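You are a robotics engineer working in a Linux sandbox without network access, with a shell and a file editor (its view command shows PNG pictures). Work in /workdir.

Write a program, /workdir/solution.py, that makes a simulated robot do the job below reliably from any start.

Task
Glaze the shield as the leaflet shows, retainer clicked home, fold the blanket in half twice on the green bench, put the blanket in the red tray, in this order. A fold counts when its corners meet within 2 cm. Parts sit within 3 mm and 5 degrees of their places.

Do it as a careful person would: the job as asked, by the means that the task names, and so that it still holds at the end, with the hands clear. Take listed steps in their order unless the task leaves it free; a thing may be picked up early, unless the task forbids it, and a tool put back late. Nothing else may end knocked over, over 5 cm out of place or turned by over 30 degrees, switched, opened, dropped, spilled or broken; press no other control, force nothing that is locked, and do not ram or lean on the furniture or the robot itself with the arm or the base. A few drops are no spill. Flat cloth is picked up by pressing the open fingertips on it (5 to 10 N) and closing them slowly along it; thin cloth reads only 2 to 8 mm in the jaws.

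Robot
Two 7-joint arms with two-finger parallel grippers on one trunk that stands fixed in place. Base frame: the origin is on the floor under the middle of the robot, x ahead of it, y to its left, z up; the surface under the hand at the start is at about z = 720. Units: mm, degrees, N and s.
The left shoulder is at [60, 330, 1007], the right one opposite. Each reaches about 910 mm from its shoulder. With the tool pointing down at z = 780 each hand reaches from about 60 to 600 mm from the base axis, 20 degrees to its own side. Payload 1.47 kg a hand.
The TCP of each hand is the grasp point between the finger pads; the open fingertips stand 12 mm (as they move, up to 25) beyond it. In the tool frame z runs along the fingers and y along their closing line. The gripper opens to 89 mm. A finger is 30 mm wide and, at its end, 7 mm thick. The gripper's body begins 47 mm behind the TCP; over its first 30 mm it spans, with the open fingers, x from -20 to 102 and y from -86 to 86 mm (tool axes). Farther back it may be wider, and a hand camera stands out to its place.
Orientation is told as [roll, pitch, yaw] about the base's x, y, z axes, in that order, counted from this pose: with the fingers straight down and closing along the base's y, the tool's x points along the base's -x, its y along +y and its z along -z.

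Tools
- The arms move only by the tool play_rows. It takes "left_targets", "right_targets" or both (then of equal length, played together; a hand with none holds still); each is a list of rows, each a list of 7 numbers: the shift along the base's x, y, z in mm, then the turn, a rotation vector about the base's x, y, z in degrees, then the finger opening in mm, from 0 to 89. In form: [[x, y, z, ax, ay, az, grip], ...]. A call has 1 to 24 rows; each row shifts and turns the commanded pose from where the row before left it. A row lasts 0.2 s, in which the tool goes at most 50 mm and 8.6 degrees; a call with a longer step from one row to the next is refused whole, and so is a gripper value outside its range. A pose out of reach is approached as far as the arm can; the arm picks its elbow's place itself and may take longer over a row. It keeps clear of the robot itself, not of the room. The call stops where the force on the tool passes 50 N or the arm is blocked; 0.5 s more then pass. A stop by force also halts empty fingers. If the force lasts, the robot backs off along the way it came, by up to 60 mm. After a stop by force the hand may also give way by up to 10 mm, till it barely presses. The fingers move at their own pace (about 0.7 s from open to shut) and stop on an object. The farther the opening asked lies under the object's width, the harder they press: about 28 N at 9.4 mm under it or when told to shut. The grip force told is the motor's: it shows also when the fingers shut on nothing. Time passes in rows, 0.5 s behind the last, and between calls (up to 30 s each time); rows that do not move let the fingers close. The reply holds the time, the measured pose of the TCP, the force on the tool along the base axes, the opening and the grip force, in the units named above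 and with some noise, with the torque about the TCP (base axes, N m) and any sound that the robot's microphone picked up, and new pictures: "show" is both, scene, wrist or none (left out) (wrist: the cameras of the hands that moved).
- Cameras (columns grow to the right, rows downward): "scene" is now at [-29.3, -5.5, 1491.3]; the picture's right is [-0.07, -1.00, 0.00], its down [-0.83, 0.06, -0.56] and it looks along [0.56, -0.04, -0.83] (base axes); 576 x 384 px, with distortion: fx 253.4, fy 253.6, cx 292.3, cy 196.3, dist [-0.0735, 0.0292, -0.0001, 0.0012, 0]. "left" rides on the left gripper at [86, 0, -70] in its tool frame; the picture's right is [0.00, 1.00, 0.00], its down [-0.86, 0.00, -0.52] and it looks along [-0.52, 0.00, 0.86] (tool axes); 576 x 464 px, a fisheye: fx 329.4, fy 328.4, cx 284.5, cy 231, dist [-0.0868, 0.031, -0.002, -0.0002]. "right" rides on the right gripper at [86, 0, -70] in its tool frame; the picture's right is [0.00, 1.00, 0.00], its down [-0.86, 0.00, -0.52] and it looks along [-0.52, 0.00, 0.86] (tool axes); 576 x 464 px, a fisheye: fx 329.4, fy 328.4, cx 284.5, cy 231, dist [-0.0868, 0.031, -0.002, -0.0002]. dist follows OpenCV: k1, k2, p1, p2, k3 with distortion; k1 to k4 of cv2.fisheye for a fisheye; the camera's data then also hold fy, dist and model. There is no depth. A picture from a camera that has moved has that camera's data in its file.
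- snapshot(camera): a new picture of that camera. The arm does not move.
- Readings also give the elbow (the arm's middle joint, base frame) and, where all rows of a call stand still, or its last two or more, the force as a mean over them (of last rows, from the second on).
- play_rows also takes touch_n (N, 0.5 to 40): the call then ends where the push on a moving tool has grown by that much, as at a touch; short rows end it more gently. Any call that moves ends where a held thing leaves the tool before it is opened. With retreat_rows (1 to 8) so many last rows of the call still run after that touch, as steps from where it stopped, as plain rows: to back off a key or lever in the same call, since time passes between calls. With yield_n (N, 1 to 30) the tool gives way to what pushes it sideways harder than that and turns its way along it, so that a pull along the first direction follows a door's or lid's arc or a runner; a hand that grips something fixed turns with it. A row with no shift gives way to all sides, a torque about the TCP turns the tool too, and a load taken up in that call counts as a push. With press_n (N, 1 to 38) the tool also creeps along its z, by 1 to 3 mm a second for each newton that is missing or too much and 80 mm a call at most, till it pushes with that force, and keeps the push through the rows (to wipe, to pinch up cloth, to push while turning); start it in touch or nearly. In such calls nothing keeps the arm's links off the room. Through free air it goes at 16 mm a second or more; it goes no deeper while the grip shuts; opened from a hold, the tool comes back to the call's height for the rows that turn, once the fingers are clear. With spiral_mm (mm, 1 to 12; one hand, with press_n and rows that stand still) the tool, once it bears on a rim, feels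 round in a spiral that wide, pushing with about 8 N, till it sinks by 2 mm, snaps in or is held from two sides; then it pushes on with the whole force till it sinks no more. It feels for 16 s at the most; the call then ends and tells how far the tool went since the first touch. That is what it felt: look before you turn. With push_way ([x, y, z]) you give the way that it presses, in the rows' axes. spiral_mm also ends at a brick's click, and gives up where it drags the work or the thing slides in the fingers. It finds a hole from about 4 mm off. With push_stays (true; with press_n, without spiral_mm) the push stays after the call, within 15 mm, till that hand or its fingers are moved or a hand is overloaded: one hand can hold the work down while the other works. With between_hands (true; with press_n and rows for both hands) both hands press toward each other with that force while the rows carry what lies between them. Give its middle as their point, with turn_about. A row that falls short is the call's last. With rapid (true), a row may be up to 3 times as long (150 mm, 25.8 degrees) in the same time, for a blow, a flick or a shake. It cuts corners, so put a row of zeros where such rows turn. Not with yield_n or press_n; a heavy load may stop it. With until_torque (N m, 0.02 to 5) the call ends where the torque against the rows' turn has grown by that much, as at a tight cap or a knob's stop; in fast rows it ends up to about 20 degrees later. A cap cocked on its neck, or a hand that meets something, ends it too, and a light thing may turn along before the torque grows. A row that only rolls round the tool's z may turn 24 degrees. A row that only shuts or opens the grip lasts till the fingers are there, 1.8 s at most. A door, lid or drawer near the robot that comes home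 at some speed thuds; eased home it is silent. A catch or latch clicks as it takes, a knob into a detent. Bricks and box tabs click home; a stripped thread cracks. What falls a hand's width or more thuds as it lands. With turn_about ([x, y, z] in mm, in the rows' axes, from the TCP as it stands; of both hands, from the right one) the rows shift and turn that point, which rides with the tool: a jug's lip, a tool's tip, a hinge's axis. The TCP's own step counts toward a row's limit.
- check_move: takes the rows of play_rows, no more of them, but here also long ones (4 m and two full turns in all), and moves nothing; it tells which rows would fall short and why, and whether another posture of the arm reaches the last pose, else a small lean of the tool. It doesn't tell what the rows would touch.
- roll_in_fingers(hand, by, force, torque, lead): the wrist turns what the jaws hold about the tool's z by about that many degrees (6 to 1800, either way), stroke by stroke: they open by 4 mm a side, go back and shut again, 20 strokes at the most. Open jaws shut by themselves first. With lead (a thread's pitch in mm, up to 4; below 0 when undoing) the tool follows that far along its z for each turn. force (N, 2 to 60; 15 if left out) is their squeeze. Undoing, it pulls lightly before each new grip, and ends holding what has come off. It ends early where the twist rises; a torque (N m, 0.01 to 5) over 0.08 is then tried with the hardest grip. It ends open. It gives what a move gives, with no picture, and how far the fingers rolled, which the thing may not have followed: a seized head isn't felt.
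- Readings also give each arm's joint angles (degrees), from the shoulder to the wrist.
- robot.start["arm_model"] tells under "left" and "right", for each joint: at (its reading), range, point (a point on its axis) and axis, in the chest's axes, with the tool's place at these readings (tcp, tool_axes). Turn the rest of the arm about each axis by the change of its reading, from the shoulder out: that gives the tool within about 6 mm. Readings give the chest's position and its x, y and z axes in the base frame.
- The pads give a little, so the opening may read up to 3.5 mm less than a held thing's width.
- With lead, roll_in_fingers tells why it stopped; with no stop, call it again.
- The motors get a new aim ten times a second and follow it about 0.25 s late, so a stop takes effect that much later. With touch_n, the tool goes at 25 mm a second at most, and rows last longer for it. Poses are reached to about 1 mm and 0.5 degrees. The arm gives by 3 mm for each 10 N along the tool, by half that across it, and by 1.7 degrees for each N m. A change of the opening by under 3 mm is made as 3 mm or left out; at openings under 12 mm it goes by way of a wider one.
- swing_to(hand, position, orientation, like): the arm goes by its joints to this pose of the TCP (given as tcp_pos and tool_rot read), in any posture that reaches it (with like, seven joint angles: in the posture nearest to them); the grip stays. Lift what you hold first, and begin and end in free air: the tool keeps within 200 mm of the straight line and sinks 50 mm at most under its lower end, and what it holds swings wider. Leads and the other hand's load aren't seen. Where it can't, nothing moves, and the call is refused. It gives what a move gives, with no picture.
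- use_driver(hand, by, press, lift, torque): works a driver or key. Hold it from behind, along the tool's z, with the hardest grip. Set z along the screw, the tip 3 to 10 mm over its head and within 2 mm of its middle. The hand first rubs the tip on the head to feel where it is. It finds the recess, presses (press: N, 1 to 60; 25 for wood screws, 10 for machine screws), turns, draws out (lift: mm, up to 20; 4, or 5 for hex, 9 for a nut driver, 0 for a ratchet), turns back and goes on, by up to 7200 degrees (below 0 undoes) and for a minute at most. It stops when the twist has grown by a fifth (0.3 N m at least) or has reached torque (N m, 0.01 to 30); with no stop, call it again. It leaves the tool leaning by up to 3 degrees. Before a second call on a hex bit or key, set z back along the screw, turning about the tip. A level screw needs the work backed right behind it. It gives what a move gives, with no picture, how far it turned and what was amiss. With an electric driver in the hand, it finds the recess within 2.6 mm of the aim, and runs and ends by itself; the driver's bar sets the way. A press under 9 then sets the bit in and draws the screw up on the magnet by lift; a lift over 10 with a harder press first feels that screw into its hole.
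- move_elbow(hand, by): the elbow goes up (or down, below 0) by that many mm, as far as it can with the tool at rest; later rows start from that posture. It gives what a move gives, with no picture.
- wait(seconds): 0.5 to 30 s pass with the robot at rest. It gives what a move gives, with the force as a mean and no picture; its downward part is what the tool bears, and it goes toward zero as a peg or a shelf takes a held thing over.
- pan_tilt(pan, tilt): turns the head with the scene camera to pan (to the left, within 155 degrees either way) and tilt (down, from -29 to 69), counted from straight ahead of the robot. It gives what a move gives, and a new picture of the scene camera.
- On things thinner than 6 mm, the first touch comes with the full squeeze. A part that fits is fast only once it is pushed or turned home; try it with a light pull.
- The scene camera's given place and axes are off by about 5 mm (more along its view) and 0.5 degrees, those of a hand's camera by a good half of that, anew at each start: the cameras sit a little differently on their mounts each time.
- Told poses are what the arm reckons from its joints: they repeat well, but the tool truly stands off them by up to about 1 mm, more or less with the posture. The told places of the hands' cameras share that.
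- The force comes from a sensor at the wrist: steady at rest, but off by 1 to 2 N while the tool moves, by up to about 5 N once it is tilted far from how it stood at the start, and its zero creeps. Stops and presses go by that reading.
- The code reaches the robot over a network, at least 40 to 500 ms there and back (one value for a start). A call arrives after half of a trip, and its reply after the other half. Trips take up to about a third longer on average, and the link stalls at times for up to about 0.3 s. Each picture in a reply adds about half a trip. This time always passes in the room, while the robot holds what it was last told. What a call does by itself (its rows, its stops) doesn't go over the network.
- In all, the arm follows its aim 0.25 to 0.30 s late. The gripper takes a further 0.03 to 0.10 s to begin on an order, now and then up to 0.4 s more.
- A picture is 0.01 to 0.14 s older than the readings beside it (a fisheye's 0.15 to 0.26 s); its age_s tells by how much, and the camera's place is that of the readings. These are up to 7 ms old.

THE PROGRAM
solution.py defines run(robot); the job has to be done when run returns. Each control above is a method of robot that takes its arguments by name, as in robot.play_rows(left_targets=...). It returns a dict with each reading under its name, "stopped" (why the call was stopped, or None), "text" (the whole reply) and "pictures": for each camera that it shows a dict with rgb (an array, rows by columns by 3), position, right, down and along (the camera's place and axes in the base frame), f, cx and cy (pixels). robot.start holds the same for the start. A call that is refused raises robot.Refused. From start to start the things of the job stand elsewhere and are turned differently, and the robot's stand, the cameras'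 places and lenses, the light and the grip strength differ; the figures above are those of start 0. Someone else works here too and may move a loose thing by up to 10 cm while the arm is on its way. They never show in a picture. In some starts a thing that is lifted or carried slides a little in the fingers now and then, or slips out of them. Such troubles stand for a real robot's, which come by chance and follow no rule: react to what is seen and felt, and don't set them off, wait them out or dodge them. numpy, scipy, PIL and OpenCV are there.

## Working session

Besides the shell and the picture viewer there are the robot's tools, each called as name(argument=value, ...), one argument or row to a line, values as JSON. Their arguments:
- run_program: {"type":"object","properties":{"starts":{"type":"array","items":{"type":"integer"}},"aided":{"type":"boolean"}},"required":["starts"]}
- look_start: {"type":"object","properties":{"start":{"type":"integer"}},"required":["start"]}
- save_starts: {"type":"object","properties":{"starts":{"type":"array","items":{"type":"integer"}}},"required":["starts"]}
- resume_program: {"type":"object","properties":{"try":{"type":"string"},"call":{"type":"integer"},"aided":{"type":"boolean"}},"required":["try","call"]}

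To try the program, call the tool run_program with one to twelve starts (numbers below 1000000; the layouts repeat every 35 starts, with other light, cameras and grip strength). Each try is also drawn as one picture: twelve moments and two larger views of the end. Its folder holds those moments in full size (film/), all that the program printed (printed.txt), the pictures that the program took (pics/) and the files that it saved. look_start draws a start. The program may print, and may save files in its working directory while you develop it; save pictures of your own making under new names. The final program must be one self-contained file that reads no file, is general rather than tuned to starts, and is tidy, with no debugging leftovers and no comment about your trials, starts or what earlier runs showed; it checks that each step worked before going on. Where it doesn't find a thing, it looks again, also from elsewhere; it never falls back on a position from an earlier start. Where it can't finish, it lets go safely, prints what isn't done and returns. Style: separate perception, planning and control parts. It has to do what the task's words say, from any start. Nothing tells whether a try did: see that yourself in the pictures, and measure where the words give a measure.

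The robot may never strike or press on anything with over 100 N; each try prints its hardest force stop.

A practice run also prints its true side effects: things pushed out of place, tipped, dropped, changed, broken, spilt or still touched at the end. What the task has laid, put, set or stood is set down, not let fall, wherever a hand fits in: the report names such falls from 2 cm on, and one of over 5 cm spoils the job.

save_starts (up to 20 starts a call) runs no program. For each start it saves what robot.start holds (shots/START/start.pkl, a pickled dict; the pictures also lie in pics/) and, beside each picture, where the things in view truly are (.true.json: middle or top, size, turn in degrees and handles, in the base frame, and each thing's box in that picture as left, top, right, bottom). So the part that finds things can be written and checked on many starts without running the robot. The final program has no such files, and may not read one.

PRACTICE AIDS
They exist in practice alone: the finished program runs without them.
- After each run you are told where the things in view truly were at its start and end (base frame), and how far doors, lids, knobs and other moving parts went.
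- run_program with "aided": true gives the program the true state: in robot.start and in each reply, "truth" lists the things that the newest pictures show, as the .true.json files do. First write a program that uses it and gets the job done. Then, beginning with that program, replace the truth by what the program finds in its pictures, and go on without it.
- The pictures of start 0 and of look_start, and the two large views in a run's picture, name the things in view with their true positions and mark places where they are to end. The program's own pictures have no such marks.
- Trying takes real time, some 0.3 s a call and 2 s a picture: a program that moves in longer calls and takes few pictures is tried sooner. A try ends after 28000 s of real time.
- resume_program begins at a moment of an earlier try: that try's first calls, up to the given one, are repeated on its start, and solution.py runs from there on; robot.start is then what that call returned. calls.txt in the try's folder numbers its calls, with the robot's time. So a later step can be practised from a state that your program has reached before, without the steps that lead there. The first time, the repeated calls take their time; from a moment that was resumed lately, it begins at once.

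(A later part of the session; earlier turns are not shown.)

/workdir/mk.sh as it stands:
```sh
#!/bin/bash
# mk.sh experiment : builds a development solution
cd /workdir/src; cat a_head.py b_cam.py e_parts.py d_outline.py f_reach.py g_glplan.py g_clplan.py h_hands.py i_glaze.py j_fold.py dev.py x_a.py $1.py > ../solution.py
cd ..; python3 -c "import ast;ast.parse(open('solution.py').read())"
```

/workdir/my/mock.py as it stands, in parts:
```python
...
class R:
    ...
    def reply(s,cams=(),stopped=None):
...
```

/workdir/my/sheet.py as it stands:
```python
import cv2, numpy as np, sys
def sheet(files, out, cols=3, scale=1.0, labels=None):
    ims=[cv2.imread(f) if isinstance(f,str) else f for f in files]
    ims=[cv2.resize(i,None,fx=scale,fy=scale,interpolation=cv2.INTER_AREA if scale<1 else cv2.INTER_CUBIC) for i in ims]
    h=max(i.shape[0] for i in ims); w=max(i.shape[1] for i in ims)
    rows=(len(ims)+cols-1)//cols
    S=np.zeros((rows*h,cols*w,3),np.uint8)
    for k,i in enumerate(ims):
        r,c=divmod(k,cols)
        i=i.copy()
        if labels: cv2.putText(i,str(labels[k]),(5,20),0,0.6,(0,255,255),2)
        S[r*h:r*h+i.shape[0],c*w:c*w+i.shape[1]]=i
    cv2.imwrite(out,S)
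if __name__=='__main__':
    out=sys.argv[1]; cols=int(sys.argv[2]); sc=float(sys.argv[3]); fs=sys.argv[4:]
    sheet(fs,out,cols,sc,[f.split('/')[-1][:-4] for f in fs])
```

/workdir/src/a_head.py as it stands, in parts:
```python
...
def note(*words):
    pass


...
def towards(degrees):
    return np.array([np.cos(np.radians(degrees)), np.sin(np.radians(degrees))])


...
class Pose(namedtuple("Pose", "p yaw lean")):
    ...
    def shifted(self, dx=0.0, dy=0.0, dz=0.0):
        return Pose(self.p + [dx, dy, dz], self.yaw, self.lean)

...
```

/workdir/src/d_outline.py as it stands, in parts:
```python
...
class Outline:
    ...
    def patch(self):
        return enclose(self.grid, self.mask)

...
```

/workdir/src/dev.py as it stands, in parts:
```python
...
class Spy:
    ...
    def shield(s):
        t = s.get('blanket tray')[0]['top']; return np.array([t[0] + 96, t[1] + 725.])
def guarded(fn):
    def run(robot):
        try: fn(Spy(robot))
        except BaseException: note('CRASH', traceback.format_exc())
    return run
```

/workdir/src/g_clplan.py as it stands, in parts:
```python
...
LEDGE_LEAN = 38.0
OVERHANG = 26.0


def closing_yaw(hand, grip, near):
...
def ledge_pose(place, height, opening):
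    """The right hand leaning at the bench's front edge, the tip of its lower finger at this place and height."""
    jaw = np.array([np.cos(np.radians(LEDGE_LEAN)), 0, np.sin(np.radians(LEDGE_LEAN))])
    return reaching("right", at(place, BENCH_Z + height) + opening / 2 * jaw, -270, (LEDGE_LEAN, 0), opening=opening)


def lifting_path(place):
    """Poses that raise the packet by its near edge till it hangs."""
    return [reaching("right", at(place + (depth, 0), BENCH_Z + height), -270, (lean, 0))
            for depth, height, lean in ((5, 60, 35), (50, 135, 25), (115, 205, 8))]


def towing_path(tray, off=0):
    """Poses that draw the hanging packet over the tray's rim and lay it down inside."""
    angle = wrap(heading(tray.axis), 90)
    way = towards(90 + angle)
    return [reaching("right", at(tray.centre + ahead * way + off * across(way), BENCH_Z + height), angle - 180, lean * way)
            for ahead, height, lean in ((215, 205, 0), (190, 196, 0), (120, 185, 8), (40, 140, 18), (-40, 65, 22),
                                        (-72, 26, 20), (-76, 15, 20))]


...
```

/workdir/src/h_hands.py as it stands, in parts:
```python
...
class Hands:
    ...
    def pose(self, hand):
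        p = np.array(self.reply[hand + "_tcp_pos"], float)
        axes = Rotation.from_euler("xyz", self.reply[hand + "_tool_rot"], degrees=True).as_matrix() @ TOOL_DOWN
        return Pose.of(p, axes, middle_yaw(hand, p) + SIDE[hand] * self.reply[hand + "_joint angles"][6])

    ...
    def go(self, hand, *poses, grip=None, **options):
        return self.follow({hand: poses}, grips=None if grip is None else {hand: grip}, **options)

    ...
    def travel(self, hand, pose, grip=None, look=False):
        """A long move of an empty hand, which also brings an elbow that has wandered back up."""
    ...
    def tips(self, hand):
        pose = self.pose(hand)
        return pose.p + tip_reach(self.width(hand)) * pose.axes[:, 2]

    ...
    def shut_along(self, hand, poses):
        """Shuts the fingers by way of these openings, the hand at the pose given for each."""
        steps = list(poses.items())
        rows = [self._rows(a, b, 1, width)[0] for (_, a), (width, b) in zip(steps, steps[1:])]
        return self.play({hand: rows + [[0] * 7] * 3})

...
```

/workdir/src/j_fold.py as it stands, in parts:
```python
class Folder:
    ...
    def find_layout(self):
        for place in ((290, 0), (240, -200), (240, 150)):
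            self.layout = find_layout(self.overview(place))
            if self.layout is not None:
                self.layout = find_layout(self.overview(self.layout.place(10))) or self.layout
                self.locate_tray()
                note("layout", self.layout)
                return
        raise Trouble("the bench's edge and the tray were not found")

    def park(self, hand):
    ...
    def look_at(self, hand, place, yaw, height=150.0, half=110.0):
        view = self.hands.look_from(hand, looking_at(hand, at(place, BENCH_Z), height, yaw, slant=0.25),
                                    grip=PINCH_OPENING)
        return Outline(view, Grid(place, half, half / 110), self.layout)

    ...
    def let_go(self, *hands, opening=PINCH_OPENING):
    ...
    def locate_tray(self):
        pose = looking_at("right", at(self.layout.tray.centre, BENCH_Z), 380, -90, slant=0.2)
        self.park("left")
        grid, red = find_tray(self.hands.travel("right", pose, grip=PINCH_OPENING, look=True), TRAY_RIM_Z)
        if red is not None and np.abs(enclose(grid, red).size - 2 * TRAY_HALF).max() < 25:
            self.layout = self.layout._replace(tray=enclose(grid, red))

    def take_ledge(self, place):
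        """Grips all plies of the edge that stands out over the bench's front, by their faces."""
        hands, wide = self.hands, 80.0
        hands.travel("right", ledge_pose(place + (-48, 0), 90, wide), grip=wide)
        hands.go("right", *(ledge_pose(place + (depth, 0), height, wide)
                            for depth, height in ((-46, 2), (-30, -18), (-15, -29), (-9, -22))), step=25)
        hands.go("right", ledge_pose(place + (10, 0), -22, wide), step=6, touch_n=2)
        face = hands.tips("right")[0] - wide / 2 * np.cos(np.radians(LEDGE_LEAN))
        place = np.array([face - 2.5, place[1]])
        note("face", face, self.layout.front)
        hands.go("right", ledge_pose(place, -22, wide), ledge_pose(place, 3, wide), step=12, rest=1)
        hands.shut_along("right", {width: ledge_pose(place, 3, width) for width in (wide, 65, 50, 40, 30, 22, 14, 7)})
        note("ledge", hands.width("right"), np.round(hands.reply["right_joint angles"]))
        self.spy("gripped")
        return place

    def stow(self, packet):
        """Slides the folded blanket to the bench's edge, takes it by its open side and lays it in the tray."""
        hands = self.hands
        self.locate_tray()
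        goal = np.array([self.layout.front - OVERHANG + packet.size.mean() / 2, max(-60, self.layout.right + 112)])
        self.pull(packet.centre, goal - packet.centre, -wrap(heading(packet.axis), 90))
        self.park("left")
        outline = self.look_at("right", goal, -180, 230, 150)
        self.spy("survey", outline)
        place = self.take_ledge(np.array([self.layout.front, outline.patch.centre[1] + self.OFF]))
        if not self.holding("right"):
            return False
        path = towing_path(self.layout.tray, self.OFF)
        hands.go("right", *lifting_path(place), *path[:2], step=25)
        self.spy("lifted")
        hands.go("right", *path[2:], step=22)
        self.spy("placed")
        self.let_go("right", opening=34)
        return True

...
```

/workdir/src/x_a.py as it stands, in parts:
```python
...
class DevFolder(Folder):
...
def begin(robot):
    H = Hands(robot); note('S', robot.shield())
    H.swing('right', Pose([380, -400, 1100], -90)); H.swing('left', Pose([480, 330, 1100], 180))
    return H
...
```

run_program(
  starts=[0,19,30,22],
  aided=true,
)

```text
start 0: the program ran to its end; ended at 99 s after 48 calls; force stops 0; side effects: none; picture: runs/020_start0/film.png
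truly, at the start (base frame, mm): cover lens middle [377.0, 225.0, 733.0], turned -5.0 degrees; cover lens middle [385.0, 390.0, 733.0], turned 0.0 degrees; filter lens middle [394.0, 313.0, 733.0], turned -3.0 degrees; lens retainer middle [421.0, 121.0, 726.0], turned 42.0 degrees; blanket middle [597.0, -117.0, 742.0], its own corners [[621.0, -40.0, 721.0], [708.0, -153.0, 722.0], [467.0, -163.0, 721.0], [516.0, -3.0, 721.0]], 23% lying open; green bench top [645.0, -20.0, 720.0], turned -90.0 degrees; blanket tray top [560.0, -410.0, 724.0], turned -90.0 degrees; red tray middle [560.0, -410.0, 737.0], turned -90.0 degrees; hand shield middle [656.0, 315.0, 744.0], turned -90.0 degrees
truly, at the end (base frame, mm): cover lens middle [377.0, 225.0, 733.0], turned -5.0 degrees; cover lens middle [385.0, 390.0, 733.0], turned 0.0 degrees; filter lens middle [394.0, 313.0, 733.0], turned -3.0 degrees; lens retainer middle [421.0, 121.0, 726.0], turned 42.0 degrees; blanket middle [597.0, -117.0, 742.0], its own corners [[621.0, -40.0, 721.0], [708.0, -153.0, 722.0], [467.0, -163.0, 721.0], [516.0, -3.0, 721.0]], 23% lying open; green bench top [645.0, -20.0, 720.0], turned -90.0 degrees; blanket tray top [560.0, -410.0, 724.0], turned -90.0 degrees; red tray middle [560.0, -410.0, 737.0], turned -90.0 degrees; hand shield middle [656.0, 315.0, 744.0], turned -90.0 degrees; leaflet middle [890.0, -256.0, 853.0], turned -91.0 degrees

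start 19: the program ran to its end; ended at 101 s after 49 calls; force stops 0; side effects: none; picture: runs/020_start19/film.png
truly, at the start (base frame, mm): cover lens middle [383.0, 367.0, 733.0], turned 7.0 degrees; cover lens middle [383.0, 546.0, 733.0], turned 4.0 degrees; filter lens middle [388.0, 461.0, 733.0], turned 2.0 degrees; lens retainer middle [409.0, 277.0, 726.0], turned 21.0 degrees; blanket middle [497.0, 33.0, 741.0], its own corners [[524.0, 112.0, 721.0], [610.0, -9.0, 721.0], [387.0, -23.0, 721.0], [421.0, 143.0, 722.0]], 26% lying open; green bench top [645.0, 130.0, 720.0], turned -90.0 degrees; blanket tray top [560.0, -260.0, 724.0], turned -90.0 degrees; red tray middle [560.0, -260.0, 737.0], turned -90.0 degrees; leaflet middle [838.0, -170.0, 853.0], turned -86.0 degrees; hand shield middle [656.0, 465.0, 744.0], turned -90.0 degrees
truly, at the end (base frame, mm): cover lens middle [383.0, 367.0, 733.0], turned 7.0 degrees; cover lens middle [383.0, 546.0, 733.0], turned 4.0 degrees; filter lens middle [388.0, 461.0, 733.0], turned 2.0 degrees; lens retainer middle [409.0, 277.0, 726.0], turned 21.0 degrees; blanket middle [497.0, 33.0, 741.0], its own corners [[524.0, 112.0, 721.0], [610.0, -9.0, 721.0], [387.0, -23.0, 721.0], [421.0, 143.0, 722.0]], 26% lying open; green bench top [645.0, 130.0, 720.0], turned -90.0 degrees; blanket tray top [560.0, -260.0, 724.0], turned -90.0 degrees; red tray middle [560.0, -260.0, 737.0], turned -90.0 degrees; hand shield middle [656.0, 465.0, 744.0], turned -90.0 degrees; leaflet middle [838.0, -170.0, 853.0], turned -86.0 degrees

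start 30: the program ran to its end; ended at 98 s after 48 calls; force stops 0; side effects: none; picture: runs/020_start30/film.png
truly, at the start (base frame, mm): cover lens middle [477.0, 372.0, 733.0], turned -8.0 degrees; cover lens middle [474.0, 546.0, 733.0], turned -8.0 degrees; filter lens middle [488.0, 457.0, 733.0], turned 2.0 degrees; lens retainer middle [610.0, 255.0, 726.0], turned -18.0 degrees; blanket middle [681.0, 56.0, 743.0], its own corners [[725.0, 142.0, 721.0], [799.0, 23.0, 727.0], [599.0, -29.0, 721.0], [586.0, 132.0, 721.0]], 23% lying open; green bench top [745.0, 130.0, 720.0], turned -90.0 degrees; blanket tray top [660.0, -260.0, 724.0], turned -90.0 degrees; hand shield middle [756.0, 465.0, 744.0], turned -90.0 degrees
truly, at the end (base frame, mm): cover lens middle [477.0, 372.0, 733.0], turned -8.0 degrees; cover lens middle [474.0, 546.0, 733.0], turned -8.0 degrees; filter lens middle [488.0, 457.0, 733.0], turned 2.0 degrees; lens retainer middle [610.0, 255.0, 726.0], turned -18.0 degrees; blanket middle [681.0, 56.0, 743.0], its own corners [[725.0, 142.0, 721.0], [799.0, 23.0, 727.0], [599.0, -29.0, 721.0], [586.0, 132.0, 721.0]], 23% lying open; green bench top [745.0, 130.0, 720.0], turned -90.0 degrees; blanket tray top [660.0, -260.0, 724.0], turned -90.0 degrees; red tray middle [660.0, -260.0, 737.0], turned -90.0 degrees; hand shield middle [756.0, 465.0, 744.0], turned -90.0 degrees; leaflet middle [988.0, -110.0, 853.0], turned -89.0 degrees

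start 22: the program ran to its end; ended at 86 s after 47 calls; force stops 0; side effects: none; picture: runs/020_start22/film.png
truly, at the start (base frame, mm): cover lens middle [424.0, 170.0, 733.0], turned 2.0 degrees; cover lens middle [433.0, 339.0, 733.0], turned 3.0 degrees; filter lens middle [438.0, 260.0, 733.0], turned -5.0 degrees; lens retainer middle [549.0, 54.0, 726.0], turned -11.0 degrees; blanket middle [599.0, -125.0, 738.0], its own corners [[625.0, -76.0, 721.0], [719.0, -167.0, 725.0], [521.0, -174.0, 721.0], [466.0, 12.0, 721.0]], 34% lying open; green bench top [695.0, -70.0, 720.0], turned -90.0 degrees; blanket tray top [610.0, -460.0, 724.0], turned -90.0 degrees; hand shield middle [706.0, 265.0, 744.0], turned -90.0 degrees
truly, at the end (base frame, mm): cover lens middle [424.0, 170.0, 733.0], turned 2.0 degrees; cover lens middle [433.0, 339.0, 733.0], turned 3.0 degrees; filter lens middle [438.0, 260.0, 733.0], turned -5.0 degrees; lens retainer middle [549.0, 54.0, 726.0], turned -11.0 degrees; blanket middle [599.0, -125.0, 738.0], its own corners [[625.0, -76.0, 721.0], [719.0, -167.0, 725.0], [521.0, -174.0, 721.0], [466.0, 12.0, 721.0]], 34% lying open; blanket tray top [610.0, -460.0, 724.0], turned -90.0 degrees; red tray middle [610.0, -460.0, 737.0], turned -90.0 degrees; hand shield middle [706.0, 265.0, 744.0], turned -90.0 degrees; leaflet middle [906.0, -378.0, 853.0], turned -90.0 degrees
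```

```bash
cd /workdir; for s in 0 19 30 22; do echo == $s; grep -v '^##' runs/020_start$s/log.txt | cut -c1-200 | awk 'NR<=6 || NR%3==0'; grep -h "out of reach" runs/020_start$s/calls.log | cut -c1-200 | head -3; done
```

```text
== 0
S [656. 315.]
layout Layout(front=np.float64(284.8082487400048), left=np.float64(198.02476351595428), tray=Patch(centre=array([ 559.6, -409.4]), axis=array([1., 0.]), size=array([267., 267.]), fill=np.float64(0.943
[656. 315.] -589.43 -116.98 -371.19
face 285.64 284.81
ledge 0.00 [-30. -43. 120. 164.  28.  -5. 159.]
[274.2 -60.  824.9] 0.90 0.27 [-0.3  0.3] [ -1 -37  79 167  12  12 157] None
[ 559.6 -194.4  974.3] 0.28 -0.10 [0.  0.1] [-10  10  26 105  -5  66  19] None
[ 559.6 -376.9  908.1] 1.08 0.08 [-0.1 -0.2] [-27  13  16 112  16  60 -20] None
[ 559.6 -493.7  782.8] 0.52 0.20 [-0.1 -0. ] [-37  32  13 107  14  52 -34] None
[274.3 -35.  824.9] 1.20 -0.06 [-0.4  0.2] [ -8 -42  89 162  27  16 147] None
[ 534.6 -194.4  974.3] 0.51 0.10 [-0.1  0.1] [-22   6  39 110  -4  65  19] None
[ 534.6 -376.9  908.1] 0.50 -0.27 [0.3 0.2] [-37   9  25 118  17  59 -21] None
[ 534.6 -493.7  782.8] 0.47 -0.25 [ 0.4 -0.4] [-44  29  20 113  11  48 -33] None
    TEXT right hand out of reach, approached as far as the arm can: row 1 (row 1: the arm would meet the robot's body; short by 22.0 mm and 0.0 degrees)
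== 19
S [656. 465.]
layout Layout(front=np.float64(279.79999999999995), left=np.float64(355.3), tray=Patch(centre=array([ 558. , -256.6]), axis=array([1., 0.]), size=array([267., 267.]), fill=np.float64(0.905946633103423
[656. 465.] -586.58 -109.70 -376.20
face 285.67 279.80
ledge 0.00 [-10. -90. 111. 148.  90.  44. 119.]
[274.2  -9.6 824.9] 1.16 0.06 [ 0.2 -0.2] [-10 -86  94 151  77  51 115] None
[558.  -41.6 974.3] 0.89 -0.20 [ 0.2 -0.2] [-104  -34  118   88   30   76   12] None
[ 558.  -224.1  908.1] 0.64 -0.05 [-0.3  0.2] [-117  -21  116  114   42   64  -21] None
[ 558.  -340.9  782.8] 1.04 -0.18 [0.2 0.1] [-141  -36  128  116   58   61  -48] None
[274.3  15.4 824.9] 0.81 0.33 [-0.4  0.1] [-17 -41  96 152  20  18 153] None
[533.  -41.6 974.3] 0.67 0.10 [-0.   0.1] [-24  36  73  94 -35  77  54] None
[ 533.  -224.1  908.1] 0.50 0.18 [-0.2  0.1] [-72  46  89 121 -34  57  33] None
[ 533.  -340.9  782.8] 1.27 -0.20 [ 0.1 -0.2] [-76  55  71 123 -44  49  20] None
    TEXT right hand out of reach, approached as far as the arm can: row 6 (row 6: the arm would meet the robot's body; short by 11.0 mm and 0.0 degrees)
    TEXT right hand out of reach, approached as far as the arm can: row 6 (row 6: the arm would meet the robot's body; short by 12.0 mm and 0.0 degrees)
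== 30
S [756. 465.]
layout Layout(front=np.float64(384.7999999999999), left=np.float64(350.5), tray=Patch(centre=array([ 661.9, -261.3]), axis=array([1., 0.]), size=array([267., 267.]), fill=np.float64(0.9366245918330967
[756. 465.] -591.29 -114.50 -371.20
face 385.69 384.80
ledge 0.00 [-59. -44. 127. 149.  25.  -8. 145.]
[374.3 -14.3 824.9] 0.42 0.13 [ 0. -0.] [-40 -36 102 150  24   7 136] None
[661.9 -46.3 974.3] 1.00 0.10 [0.1 0.1] [-136  -48  142   52   28   87   14] None
[ 661.9 -228.8  908.1] 1.28 0.15 [-0.4  0.1] [-150  -35  144   86   40   70  -17] None
[ 661.9 -345.6  782.8] 0.81 0.02 [0.1 0.2] [-158  -49  140   89   55   68  -38] None
[374.3  10.7 824.9] 0.54 0.07 [-0.2  0.1] [139  42 -74 145  37  12 128] None
[636.9 -46.3 974.3] 1.47 0.00 [-0.1 -0.1] [ 50  43 -42  63  27  83  13] None
[ 636.9 -228.8  908.1] 1.42 0.02 [ 0.1 -0.2] [ 37  30 -41  95  40  68 -18] None
[ 636.9 -345.6  782.8] 0.50 -0.10 [0.  0.1] [ 21  43 -36  96  51  62 -39] None
== 22
S [706. 265.]
layout Layout(front=np.float64(334.0986553383493), left=np.float64(141.59549468628524), tray=Patch(centre=array([ 603.3, -458.7]), axis=array([1., 0.]), size=array([264., 264.]), fill=np.float64(0.887
[706. 265.] -588.73 -123.40 -371.90
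face 335.79 334.10
ledge 0.00 [-46. -42. 121. 162.  13. -12. 161.]
[324.3 -60.  824.9] 0.15 0.07 [-0.   0.1] [-19 -35  88 163  19   6 144] None
[ 603.3 -243.7  974.3] 2.13 0.40 [-0.   0.3] [-34  22  51  96 -18  70  21] None
[ 603.3 -426.2  908.1] 1.34 0.28 [-0.2 -0. ] [-56  31  48  98  -6  64  -9] None
[ 603.3 -543.   782.8] 0.64 0.23 [ 0.1 -0.3] [-58  49  40  89 -13  60 -19] None
[324.4 -35.  824.9] 0.67 0.26 [ 0.  -0.1] [-23 -36  92 159  19   9 145] None
[ 578.3 -243.7  974.3] 0.19 -0.10 [0.2 0.1] [-43  18  59 103 -16  68  21] None
[ 578.3 -426.2  908.1] 0.96 0.08 [-0.1 -0.1] [-64  28  55 104  -6  63  -9] None
[ 578.3 -543.   782.8] 0.78 -0.05 [ 0.3 -0. ] [-63  47  43  96 -14  57 -19] None
```

```bash
cd /workdir; for s in 0 19; do grep -B5 "out of reach" runs/020_start$s/calls.log | cut -c1-200 | head -14; done
```

```text
    r n=9 p[349.5, -59.6, 949.7] r[0.1, 0.1, 179.9] F[0.0, 0.3, 0.1] w44.5/0.1 q[  4 -16  36 133  11  60  34]
#9 play_rows {'rapid': True} t=23.1 w=32(+3)
    r n=5 p[259.9, -60.1, 847.5] r[-38.1, 0.1, 89.7] F[0.3, 0.1, -0.1] w79.7/0.0 q[  9 -43  74 168  10  20 161]
#10 play_rows {} t=24.1 w=34(+2)
    r n=8 p[259.5, -60.0, 847.8] r[-37.9, 0.2, 89.9] F[0.3, 0.3, 0.0] w79.7/0.1 q[  9 -43  74 168  10  20 160]
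    TEXT right hand out of reach, approached as far as the arm can: row 1 (row 1: the arm would meet the robot's body; short by 22.0 mm and 0.0 degrees)
    r n=0 p[254.2, -9.8, 846.2] r[-38.0, 0.1, 90.1] F[0.3, -0.1, -0.1] w45.2/0.0 q[ -3 -53  90 157  36  26 145]
#11 play_rows {'rapid': True} t=29.1 w=41(+1)
    r n=1 p[254.1, -9.4, 847.0] r[-38.0, 0.1, 90.1] F[0.0, -0.1, 0.0] w80.0/0.0 q[ -3 -53  89 157  36  26 145]
#12 play_rows {} t=31.0 w=43(+3)
    r n=8 p[264.8, -8.9, 746.7] r[-38.0, -0.1, 89.9] F[-0.1, 0.0, 0.1] w80.0/0.1 q[-28 -50 120 154  44   6 147]
    TEXT right hand out of reach, approached as far as the arm can: row 6 (row 6: the arm would meet the robot's body; short by 11.0 mm and 0.0 degrees)
--
    r n=8 p[345.2, -9.7, 949.9] r[0.5, -0.4, 179.7] F[-0.1, 0.4, 0.0] w44.8/0.1 q[ 22  -7  26 126   3  60  46]
#32 play_rows {'rapid': True} t=70.1 w=104(+2)
    r n=5 p[254.2, 15.4, 846.6] r[-38.1, 0.2, 89.7] F[-0.2, 0.0, 0.2] w80.0/0.0 q[ -7 -38  87 154   2  23 170]
#33 play_rows {} t=71.9 w=107(+3)
    r n=8 p[264.5, 15.1, 747.9] r[-38.0, 0.0, 90.2] F[0.0, -0.4, -0.2] w80.0/0.1 q[-32 -46 118 152  19   6 165]
    TEXT right hand out of reach, approached as far as the arm can: row 6 (row 6: the arm would meet the robot's body; short by 12.0 mm and 0.0 degrees)
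```

```bash
cd /workdir; python3 - <<'E'
p='src/g_clplan.py'; s=open(p).read()
def rep(a,b):
    global s
    assert a in s, a
    s=s.replace(a,b)
rep("opening / 2 * jaw, -270,","opening / 2 * jaw, -90,")
rep("BENCH_Z + height), -270, (lean, 0))","BENCH_Z + height), -90, (lean, 0))")
rep("way = towards(90 + angle)\n    return [reaching","way = towards(angle - 90)\n    return [reaching")
rep("((215, 205, 0), (190, 196, 0),","((0, 250, 0), (185, 245, 0), (190, 196, 0),")
open(p,'w').write(s)
p='src/j_fold.py'; s=open(p).read()
i=s.index('    def take_ledge('); j=s.index('        hands.shut_along(')
s=s[:i]+'''    def feel_front(self, y):
        """Finds the bench's front edge by touch."""
        hands, place = self.hands, np.array([self.layout.front, y])
        hands.travel("right", ledge_pose(place + (-14, 0), 90, WIDE), grip=WIDE)
        hands.go("right", ledge_pose(place + (-14, 0), -10, WIDE), step=20)
        if hands.go("right", ledge_pose(place + (16, 0), -10, WIDE), step=6, touch_n=2):
            front = hands.tips("right")[0] - WIDE / 2 * np.cos(np.radians(LEDGE_LEAN))
            note("face", front, self.layout.front)
            self.layout = self.layout._replace(front=front)
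        hands.go("right", ledge_pose(place + (-8, 0), -10, WIDE), ledge_pose(place + (-8, 0), 130, WIDE), step=25)

    def take_ledge(self, y):
        """Grips all plies of the edge that stands out over the bench's front, by their faces."""
        hands, place, wide = self.hands, np.array([self.layout.front - 3, y]), WIDE
        hands.travel("right", ledge_pose(place + (-38, 0), 90, wide), grip=wide)
        hands.go("right", *(ledge_pose(place + (depth, 0), height, wide)
                            for depth, height in ((-38, 4), (-22, -16), (-6, -28), (0, -26), (0, 3))), step=15, rest=1)
'''+s[j:]
rep('''        self.locate_tray()
        goal = np.array([self.layout.front - OVERHANG + packet.size.mean() / 2, max(-60, self.layout.right + 112)])
''','''        self.locate_tray()
        y = max(-40, self.layout.right + 112)
        self.feel_front(y)
        goal = np.array([self.layout.front - OVERHANG + packet.size.mean() / 2, y])
''')
rep('self.look_at("right", goal, -180, 230, 150)','self.look_at("right", goal, -90, 230, 150)')
rep("self.take_ledge(np.array([self.layout.front, outline.patch.centre[1] + self.OFF]))","self.take_ledge(outline.patch.centre[1] + self.OFF)")
rep("*path[:2], step=25","*path[:3], step=25"); rep("*path[2:], step=22","*path[3:], step=22")
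open(p,'w').write(s)
p='src/g_clplan.py'; s=open(p).read()
rep("OVERHANG = 26.0\n","OVERHANG = 26.0\nWIDE = 80.0\n")
open(p,'w').write(s)
E
cat > src/x_17.py <<'E'

def experiment(robot):
    H = begin(robot); F = DevFolder(H); F.find_layout(); L = F.layout; S = robot.shield(); note(S, L.right - S[1], L.left - S[1], L.front - S[0])
    for off in (0, 25):
        F.locate_tray(); y = max(-40, L.right + 112); F.feel_front(y); L = F.layout
        goal = np.array([L.front + 76, y])
        F.look_at('right', goal, -90, 230, 150); place = F.take_ledge(y + off)
        path = towing_path(L.tray, off)
        for k, p in enumerate([*lifting_path(place), *path]):
            p = p.shifted(dz=25 * (k > 7)); st = H.go('right', p, step=25, show='both' if k == 5 else None); a = H.pose('right')
            if k in (0, 5, 10): note(p.p, p.lean, np.linalg.norm(a.p - p.p), a.yaw - p.yaw, a.lean - p.lean, np.round(H.reply['right_joint angles']).astype(int), st)
        F.let_go('right', opening=34)
run = guarded(experiment)
E
./mk.sh x_17
```

```text
(no output)
```

run_program(
  starts=[0,19,11,22],
  aided=true,
)

```text
start 0: the program ran to its end; ended at 111 s after 53 calls; force stops 0; side effects: none; picture: runs/021_start0/film.png
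truly, at the start (base frame, mm): cover lens middle [377.0, 225.0, 733.0], turned -5.0 degrees; cover lens middle [385.0, 390.0, 733.0], turned 0.0 degrees; filter lens middle [394.0, 313.0, 733.0], turned -3.0 degrees; lens retainer middle [421.0, 121.0, 726.0], turned 42.0 degrees; blanket middle [597.0, -117.0, 742.0], its own corners [[621.0, -40.0, 721.0], [708.0, -153.0, 722.0], [467.0, -163.0, 721.0], [516.0, -3.0, 721.0]], 23% lying open; green bench top [645.0, -20.0, 720.0], turned -90.0 degrees; blanket tray top [560.0, -410.0, 724.0], turned -90.0 degrees; red tray middle [560.0, -410.0, 737.0], turned -90.0 degrees; hand shield middle [656.0, 315.0, 744.0], turned -90.0 degrees
truly, at the end (base frame, mm): cover lens middle [377.0, 225.0, 733.0], turned -5.0 degrees; cover lens middle [385.0, 390.0, 733.0], turned 0.0 degrees; filter lens middle [394.0, 313.0, 733.0], turned -3.0 degrees; lens retainer middle [421.0, 121.0, 726.0], turned 42.0 degrees; blanket middle [597.0, -117.0, 742.0], its own corners [[621.0, -40.0, 721.0], [708.0, -153.0, 722.0], [467.0, -163.0, 721.0], [516.0, -3.0, 721.0]], 23% lying open; green bench top [645.0, -20.0, 720.0], turned -90.0 degrees; blanket tray top [560.0, -410.0, 724.0], turned -90.0 degrees; red tray middle [560.0, -410.0, 737.0], turned -90.0 degrees; leaflet middle [890.0, -256.0, 853.0], turned -91.0 degrees; hand shield middle [656.0, 315.0, 744.0], turned -90.0 degrees

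start 19: the program ran to its end; ended at 103 s after 55 calls; force stops 0; side effects: none; picture: runs/021_start19/film.png
truly, at the start (base frame, mm): cover lens middle [383.0, 367.0, 733.0], turned 7.0 degrees; cover lens middle [383.0, 546.0, 733.0], turned 4.0 degrees; filter lens middle [388.0, 461.0, 733.0], turned 2.0 degrees; lens retainer middle [409.0, 277.0, 726.0], turned 21.0 degrees; blanket middle [497.0, 33.0, 741.0], its own corners [[524.0, 112.0, 721.0], [610.0, -9.0, 721.0], [387.0, -23.0, 721.0], [421.0, 143.0, 722.0]], 26% lying open; green bench top [645.0, 130.0, 720.0], turned -90.0 degrees; blanket tray top [560.0, -260.0, 724.0], turned -90.0 degrees; red tray middle [560.0, -260.0, 737.0], turned -90.0 degrees; leaflet middle [838.0, -170.0, 853.0], turned -86.0 degrees; hand shield middle [656.0, 465.0, 744.0], turned -90.0 degrees
truly, at the end (base frame, mm): cover lens middle [383.0, 367.0, 733.0], turned 7.0 degrees; cover lens middle [383.0, 546.0, 733.0], turned 4.0 degrees; filter lens middle [388.0, 461.0, 733.0], turned 2.0 degrees; lens retainer middle [409.0, 277.0, 726.0], turned 21.0 degrees; blanket middle [497.0, 33.0, 741.0], its own corners [[524.0, 112.0, 721.0], [610.0, -9.0, 721.0], [387.0, -23.0, 721.0], [421.0, 143.0, 722.0]], 26% lying open; green bench top [645.0, 130.0, 720.0], turned -90.0 degrees; blanket tray top [560.0, -260.0, 724.0], turned -90.0 degrees; red tray middle [560.0, -260.0, 737.0], turned -90.0 degrees; leaflet middle [838.0, -170.0, 853.0], turned -86.0 degrees; hand shield middle [656.0, 465.0, 744.0], turned -90.0 degrees

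start 11: the program ran to its end; ended at 100 s after 53 calls; force stops 0; side effects: none; picture: runs/021_start11/film.png
truly, at the start (base frame, mm): cover lens middle [482.0, 223.0, 733.0], turned 1.0 degrees; cover lens middle [480.0, 384.0, 733.0], turned -5.0 degrees; filter lens middle [488.0, 312.0, 733.0], turned -3.0 degrees; lens retainer middle [522.0, 122.0, 726.0], turned 37.0 degrees; blanket middle [724.0, -97.0, 740.0], its own corners [[745.0, -25.0, 721.0], [839.0, -127.0, 721.0], [608.0, -160.0, 721.0], [659.0, 23.0, 722.0]], 27% lying open; green bench top [745.0, -20.0, 720.0], turned -90.0 degrees; blanket tray top [660.0, -410.0, 724.0], turned -90.0 degrees; red tray middle [660.0, -410.0, 737.0], turned -90.0 degrees
truly, at the end (base frame, mm): cover lens middle [482.0, 223.0, 733.0], turned 1.0 degrees; cover lens middle [480.0, 384.0, 733.0], turned -5.0 degrees; filter lens middle [488.0, 312.0, 733.0], turned -3.0 degrees; lens retainer middle [522.0, 122.0, 726.0], turned 37.0 degrees; blanket middle [724.0, -97.0, 740.0], its own corners [[745.0, -25.0, 721.0], [839.0, -127.0, 721.0], [608.0, -160.0, 721.0], [659.0, 23.0, 722.0]], 27% lying open; green bench top [745.0, -20.0, 720.0], turned -90.0 degrees; blanket tray top [660.0, -410.0, 724.0], turned -90.0 degrees; red tray middle [660.0, -410.0, 737.0], turned -90.0 degrees; leaflet middle [944.0, -394.0, 853.0], turned -95.0 degrees; hand shield middle [756.0, 315.0, 744.0], turned -90.0 degrees

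start 22: the program ran to its end; ended at 106 s after 54 calls; force stops 0; side effects: none; picture: runs/021_start22/film.png
truly, at the start (base frame, mm): cover lens middle [424.0, 170.0, 733.0], turned 2.0 degrees; cover lens middle [433.0, 339.0, 733.0], turned 3.0 degrees; filter lens middle [438.0, 260.0, 733.0], turned -5.0 degrees; lens retainer middle [549.0, 54.0, 726.0], turned -11.0 degrees; blanket middle [599.0, -125.0, 738.0], its own corners [[625.0, -76.0, 721.0], [719.0, -167.0, 725.0], [521.0, -174.0, 721.0], [466.0, 12.0, 721.0]], 34% lying open; green bench top [695.0, -70.0, 720.0], turned -90.0 degrees; blanket tray top [610.0, -460.0, 724.0], turned -90.0 degrees; hand shield middle [706.0, 265.0, 744.0], turned -90.0 degrees
truly, at the end (base frame, mm): cover lens middle [424.0, 170.0, 733.0], turned 2.0 degrees; cover lens middle [433.0, 339.0, 733.0], turned 3.0 degrees; filter lens middle [438.0, 260.0, 733.0], turned -5.0 degrees; lens retainer middle [549.0, 54.0, 726.0], turned -11.0 degrees; blanket middle [599.0, -125.0, 738.0], its own corners [[625.0, -76.0, 721.0], [719.0, -167.0, 725.0], [521.0, -174.0, 721.0], [466.0, 12.0, 721.0]], 34% lying open; green bench top [695.0, -70.0, 720.0], turned -90.0 degrees; blanket tray top [610.0, -460.0, 724.0], turned -90.0 degrees; red tray middle [610.0, -460.0, 737.0], turned -90.0 degrees; leaflet middle [906.0, -378.0, 853.0], turned -90.0 degrees; hand shield middle [706.0, 265.0, 744.0], turned -90.0 degrees
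```

```bash
cd /workdir; for s in 0 19 11 22; do echo == $s; grep -v '^##\|^layout\|^S' runs/021_start$s/log.txt | cut -c1-200; grep -h "out of reach" runs/021_start$s/calls.log | cut -c1-200 | head -3; done; python3 my/sheet.py my/a.png 4 0.6 $(for s in 0 19 11 22; do ls runs/021_start$s/v/*_scene.png | sed -n 2p; done) $(for s in 0 19 11 22; do ls runs/021_start$s/v/*_scene.png | sed -n 2p | sed s/scene/right/; done)
```

```text
== 0
[656. 315.] -589.65 -114.15 -370.99
face 285.41 285.01
ledge 0.00 [ 23.  14.  44. 153. -94.  44.  61.]
[273.5 -40.  799.9] [35.  0.] 0.77 0.10 [-0.2  0.1] [ 19  -5  45 157 -72  29  40] None
[ 558.  -600.7  940.3] [ 0. -0.] 0.62 0.00 [-0.  -0.1] [-11  21 -20  96   8  65 -34] None
[ 558.  -326.4  782.8] [  0. -20.] 0.81 -0.02 [0.1 0.1] [ 19  24 -13 120 -22  41  25] None
face 285.57 285.41
ledge 0.00 [-35. -41. 112. 157. -17.   1.  12.]
[273.6 -15.  799.9] [35.  0.] 1.40 0.20 [0.2 0.1] [-20 -30  92 159 -20  11   4] None
[ 583.4 -599.4  940.3] [ 0. -0.] 1.32 -0.00 [ 0.1 -0.1] [-33  24   7  90  -3  66 -25] None
[ 583.4 -325.   782.8] [  0. -20.] 1.10 -0.04 [ 0.2 -0.1] [ -1  28   9 113 -34  47  32] None
== 19
[656. 465.] -586.45 -107.60 -375.60
face 286.12 280.40
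ledge 0.00 [ 26.  19.  43. 148. -91.  47.  59.]
[274.2  -9.5 799.9] [35.  0.] 0.67 0.13 [ 0. -0.] [ 20   2  47 151 -73  35  41] None
[ 558.6 -446.8  940.3] [ 0. -0.] 1.01 0.00 [0.1 0.1] [ -8   9  -6 110   1  61 -14] None
[ 558.6 -172.4  782.8] [  0. -20.] 0.54 -0.02 [0.1 0.3] [ 20  30   4 107 -25  53  41] None
face 285.67 286.12
ledge 0.00 [ 29.  22.  42. 144. -90.  49.  58.]
[273.7  15.2 799.9] [35.  0.] 0.21 0.11 [-0.   0.4] [ 23   7  46 147 -73  39  42] None
[ 584.3 -448.6  940.3] [ 0. -0.] 0.54 -0.30 [-0.1 -0.1] [-13  14   0 104   0  62 -12] None
[ 584.3 -174.3  782.8] [  0. -20.] 0.73 -0.07 [-0.2  0.3] [ 15  35   9 101 -28  56  41] None
== 11
[756. 315.] -591.89 -112.52 -369.90
face 386.17 386.10
ledge 0.00 [   2.   24.   48.  144. -106.   45.   52.]
[374.2 -40.  799.9] [35.  0.] 0.87 -0.10 [-0.2 -0.1] [ -5   9  53 146 -87  32  36] None
[ 660.6 -601.7  940.3] [ 0. -0.] 1.37 0.10 [ 0.  -0.4] [-36  42  20  63 -14  77 -18] None
[ 660.6 -327.4  782.8] [  0. -20.] 1.04 -0.08 [-0.1  0. ] [ -6  41  16  92 -37  57  29] None
face 386.05 386.17
ledge 0.00 [ 35.  20.  18. 140. -99.  35.  53.]
[374.1 -15.  799.9] [35.  0.] 1.08 0.00 [0.3 0. ] [ 32   8  19 143 -83  30  35] None
[ 684.6 -601.   940.3] [ 0. -0.] 1.16 0.00 [0.1 0. ] [-20  49  -8  50   6  82 -26] None
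[ 684.6 -326.7  782.8] [  0. -20.] 1.12 -0.23 [0.1 0.2] [ 17  45 -14  86 -12  53  15] None
== 22
[706. 265.] -589.05 -120.91 -372.48
face 335.67 333.52
ledge 0.00 [   1.   23.   56.  150. -103.   49.   56.]
[323.7 -40.  799.9] [35.  0.] 0.60 -0.27 [-0.2 -0.3] [ -9   2  64 152 -81  30  39] None
[ 603.4 -650.6  940.3] [ 0. -0.] 0.72 -0.00 [ 0.1 -0.1] [-29  34  -2  75   1  71 -31] None
[ 603.4 -376.3  782.8] [  0. -20.] 0.49 0.04 [-0.2  0.1] [  2  30  -1 109 -28  45  22] None
face 335.67 335.67
ledge 0.00 [ 12.  23.  48. 145. -99.  48.  56.]
[323.7 -15.  799.9] [35.  0.] 1.16 0.07 [-0.1  0.1] [  5   7  53 148 -81  34  39] None
[ 629.2 -649.1  940.3] [ 0. -0.] 0.30 -0.00 [ 0.1 -0. ] [-33  39   6  66  -4  75 -27] None
[ 629.2 -374.8  782.8] [  0. -20.] 0.27 -0.12 [0.1 0.3] [ -1  34   3 103 -29  48  22] None
```

View /workdir/my/a.png

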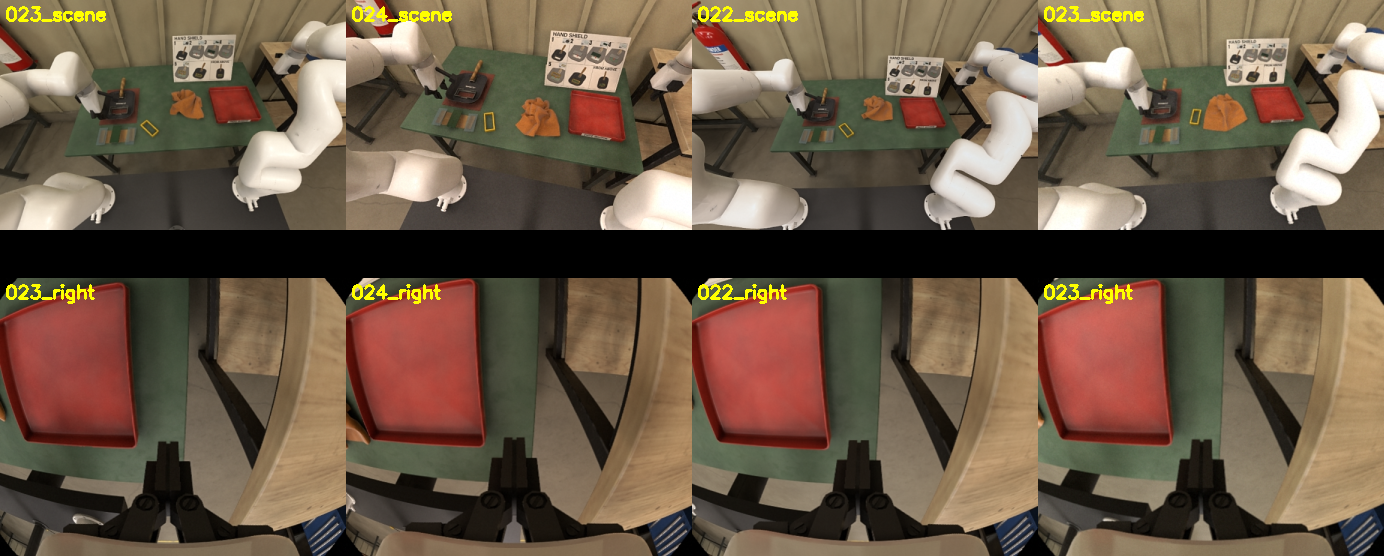

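```bash
cd /workdir; ls; ls src; wc -l src/*.py; cat mk.sh
```

```text
mk.sh
my
pics
runs
shots
solution.py
src
start0
a_head.py
b_cam.py
c_ctl.py
d_outline.py
dev.py
e_parts.py
f_reach.py
g_clplan.py
g_glplan.py
h_hands.py
i_glaze.py
j_fold.py
old
x_10.py
x_11.py
x_12.py
x_13.py
x_16.py
x_17.py
x_18.py
x_a.py
x_gl.py
x_t.py
   112 src/a_head.py
   102 src/b_cam.py
   122 src/c_ctl.py
   191 src/d_outline.py
    46 src/dev.py
   169 src/e_parts.py
    51 src/f_reach.py
   158 src/g_clplan.py
   118 src/g_glplan.py
   129 src/h_hands.py
   310 src/i_glaze.py
   439 src/j_fold.py
    23 src/x_10.py
    89 src/x_11.py
    20 src/x_12.py
    41 src/x_13.py
    30 src/x_16.py
    13 src/x_17.py
     8 src/x_18.py
    44 src/x_a.py
    10 src/x_gl.py
     5 src/x_t.py
  2230 total
#!/bin/bash
# mk.sh experiment : builds a development solution
cd /workdir/src; cat a_head.py b_cam.py e_parts.py d_outline.py f_reach.py g_glplan.py g_clplan.py h_hands.py i_glaze.py j_fold.py dev.py x_a.py $1.py > ../solution.py
cd ..; python3 -c "import ast;ast.parse(open('solution.py').read())"
```

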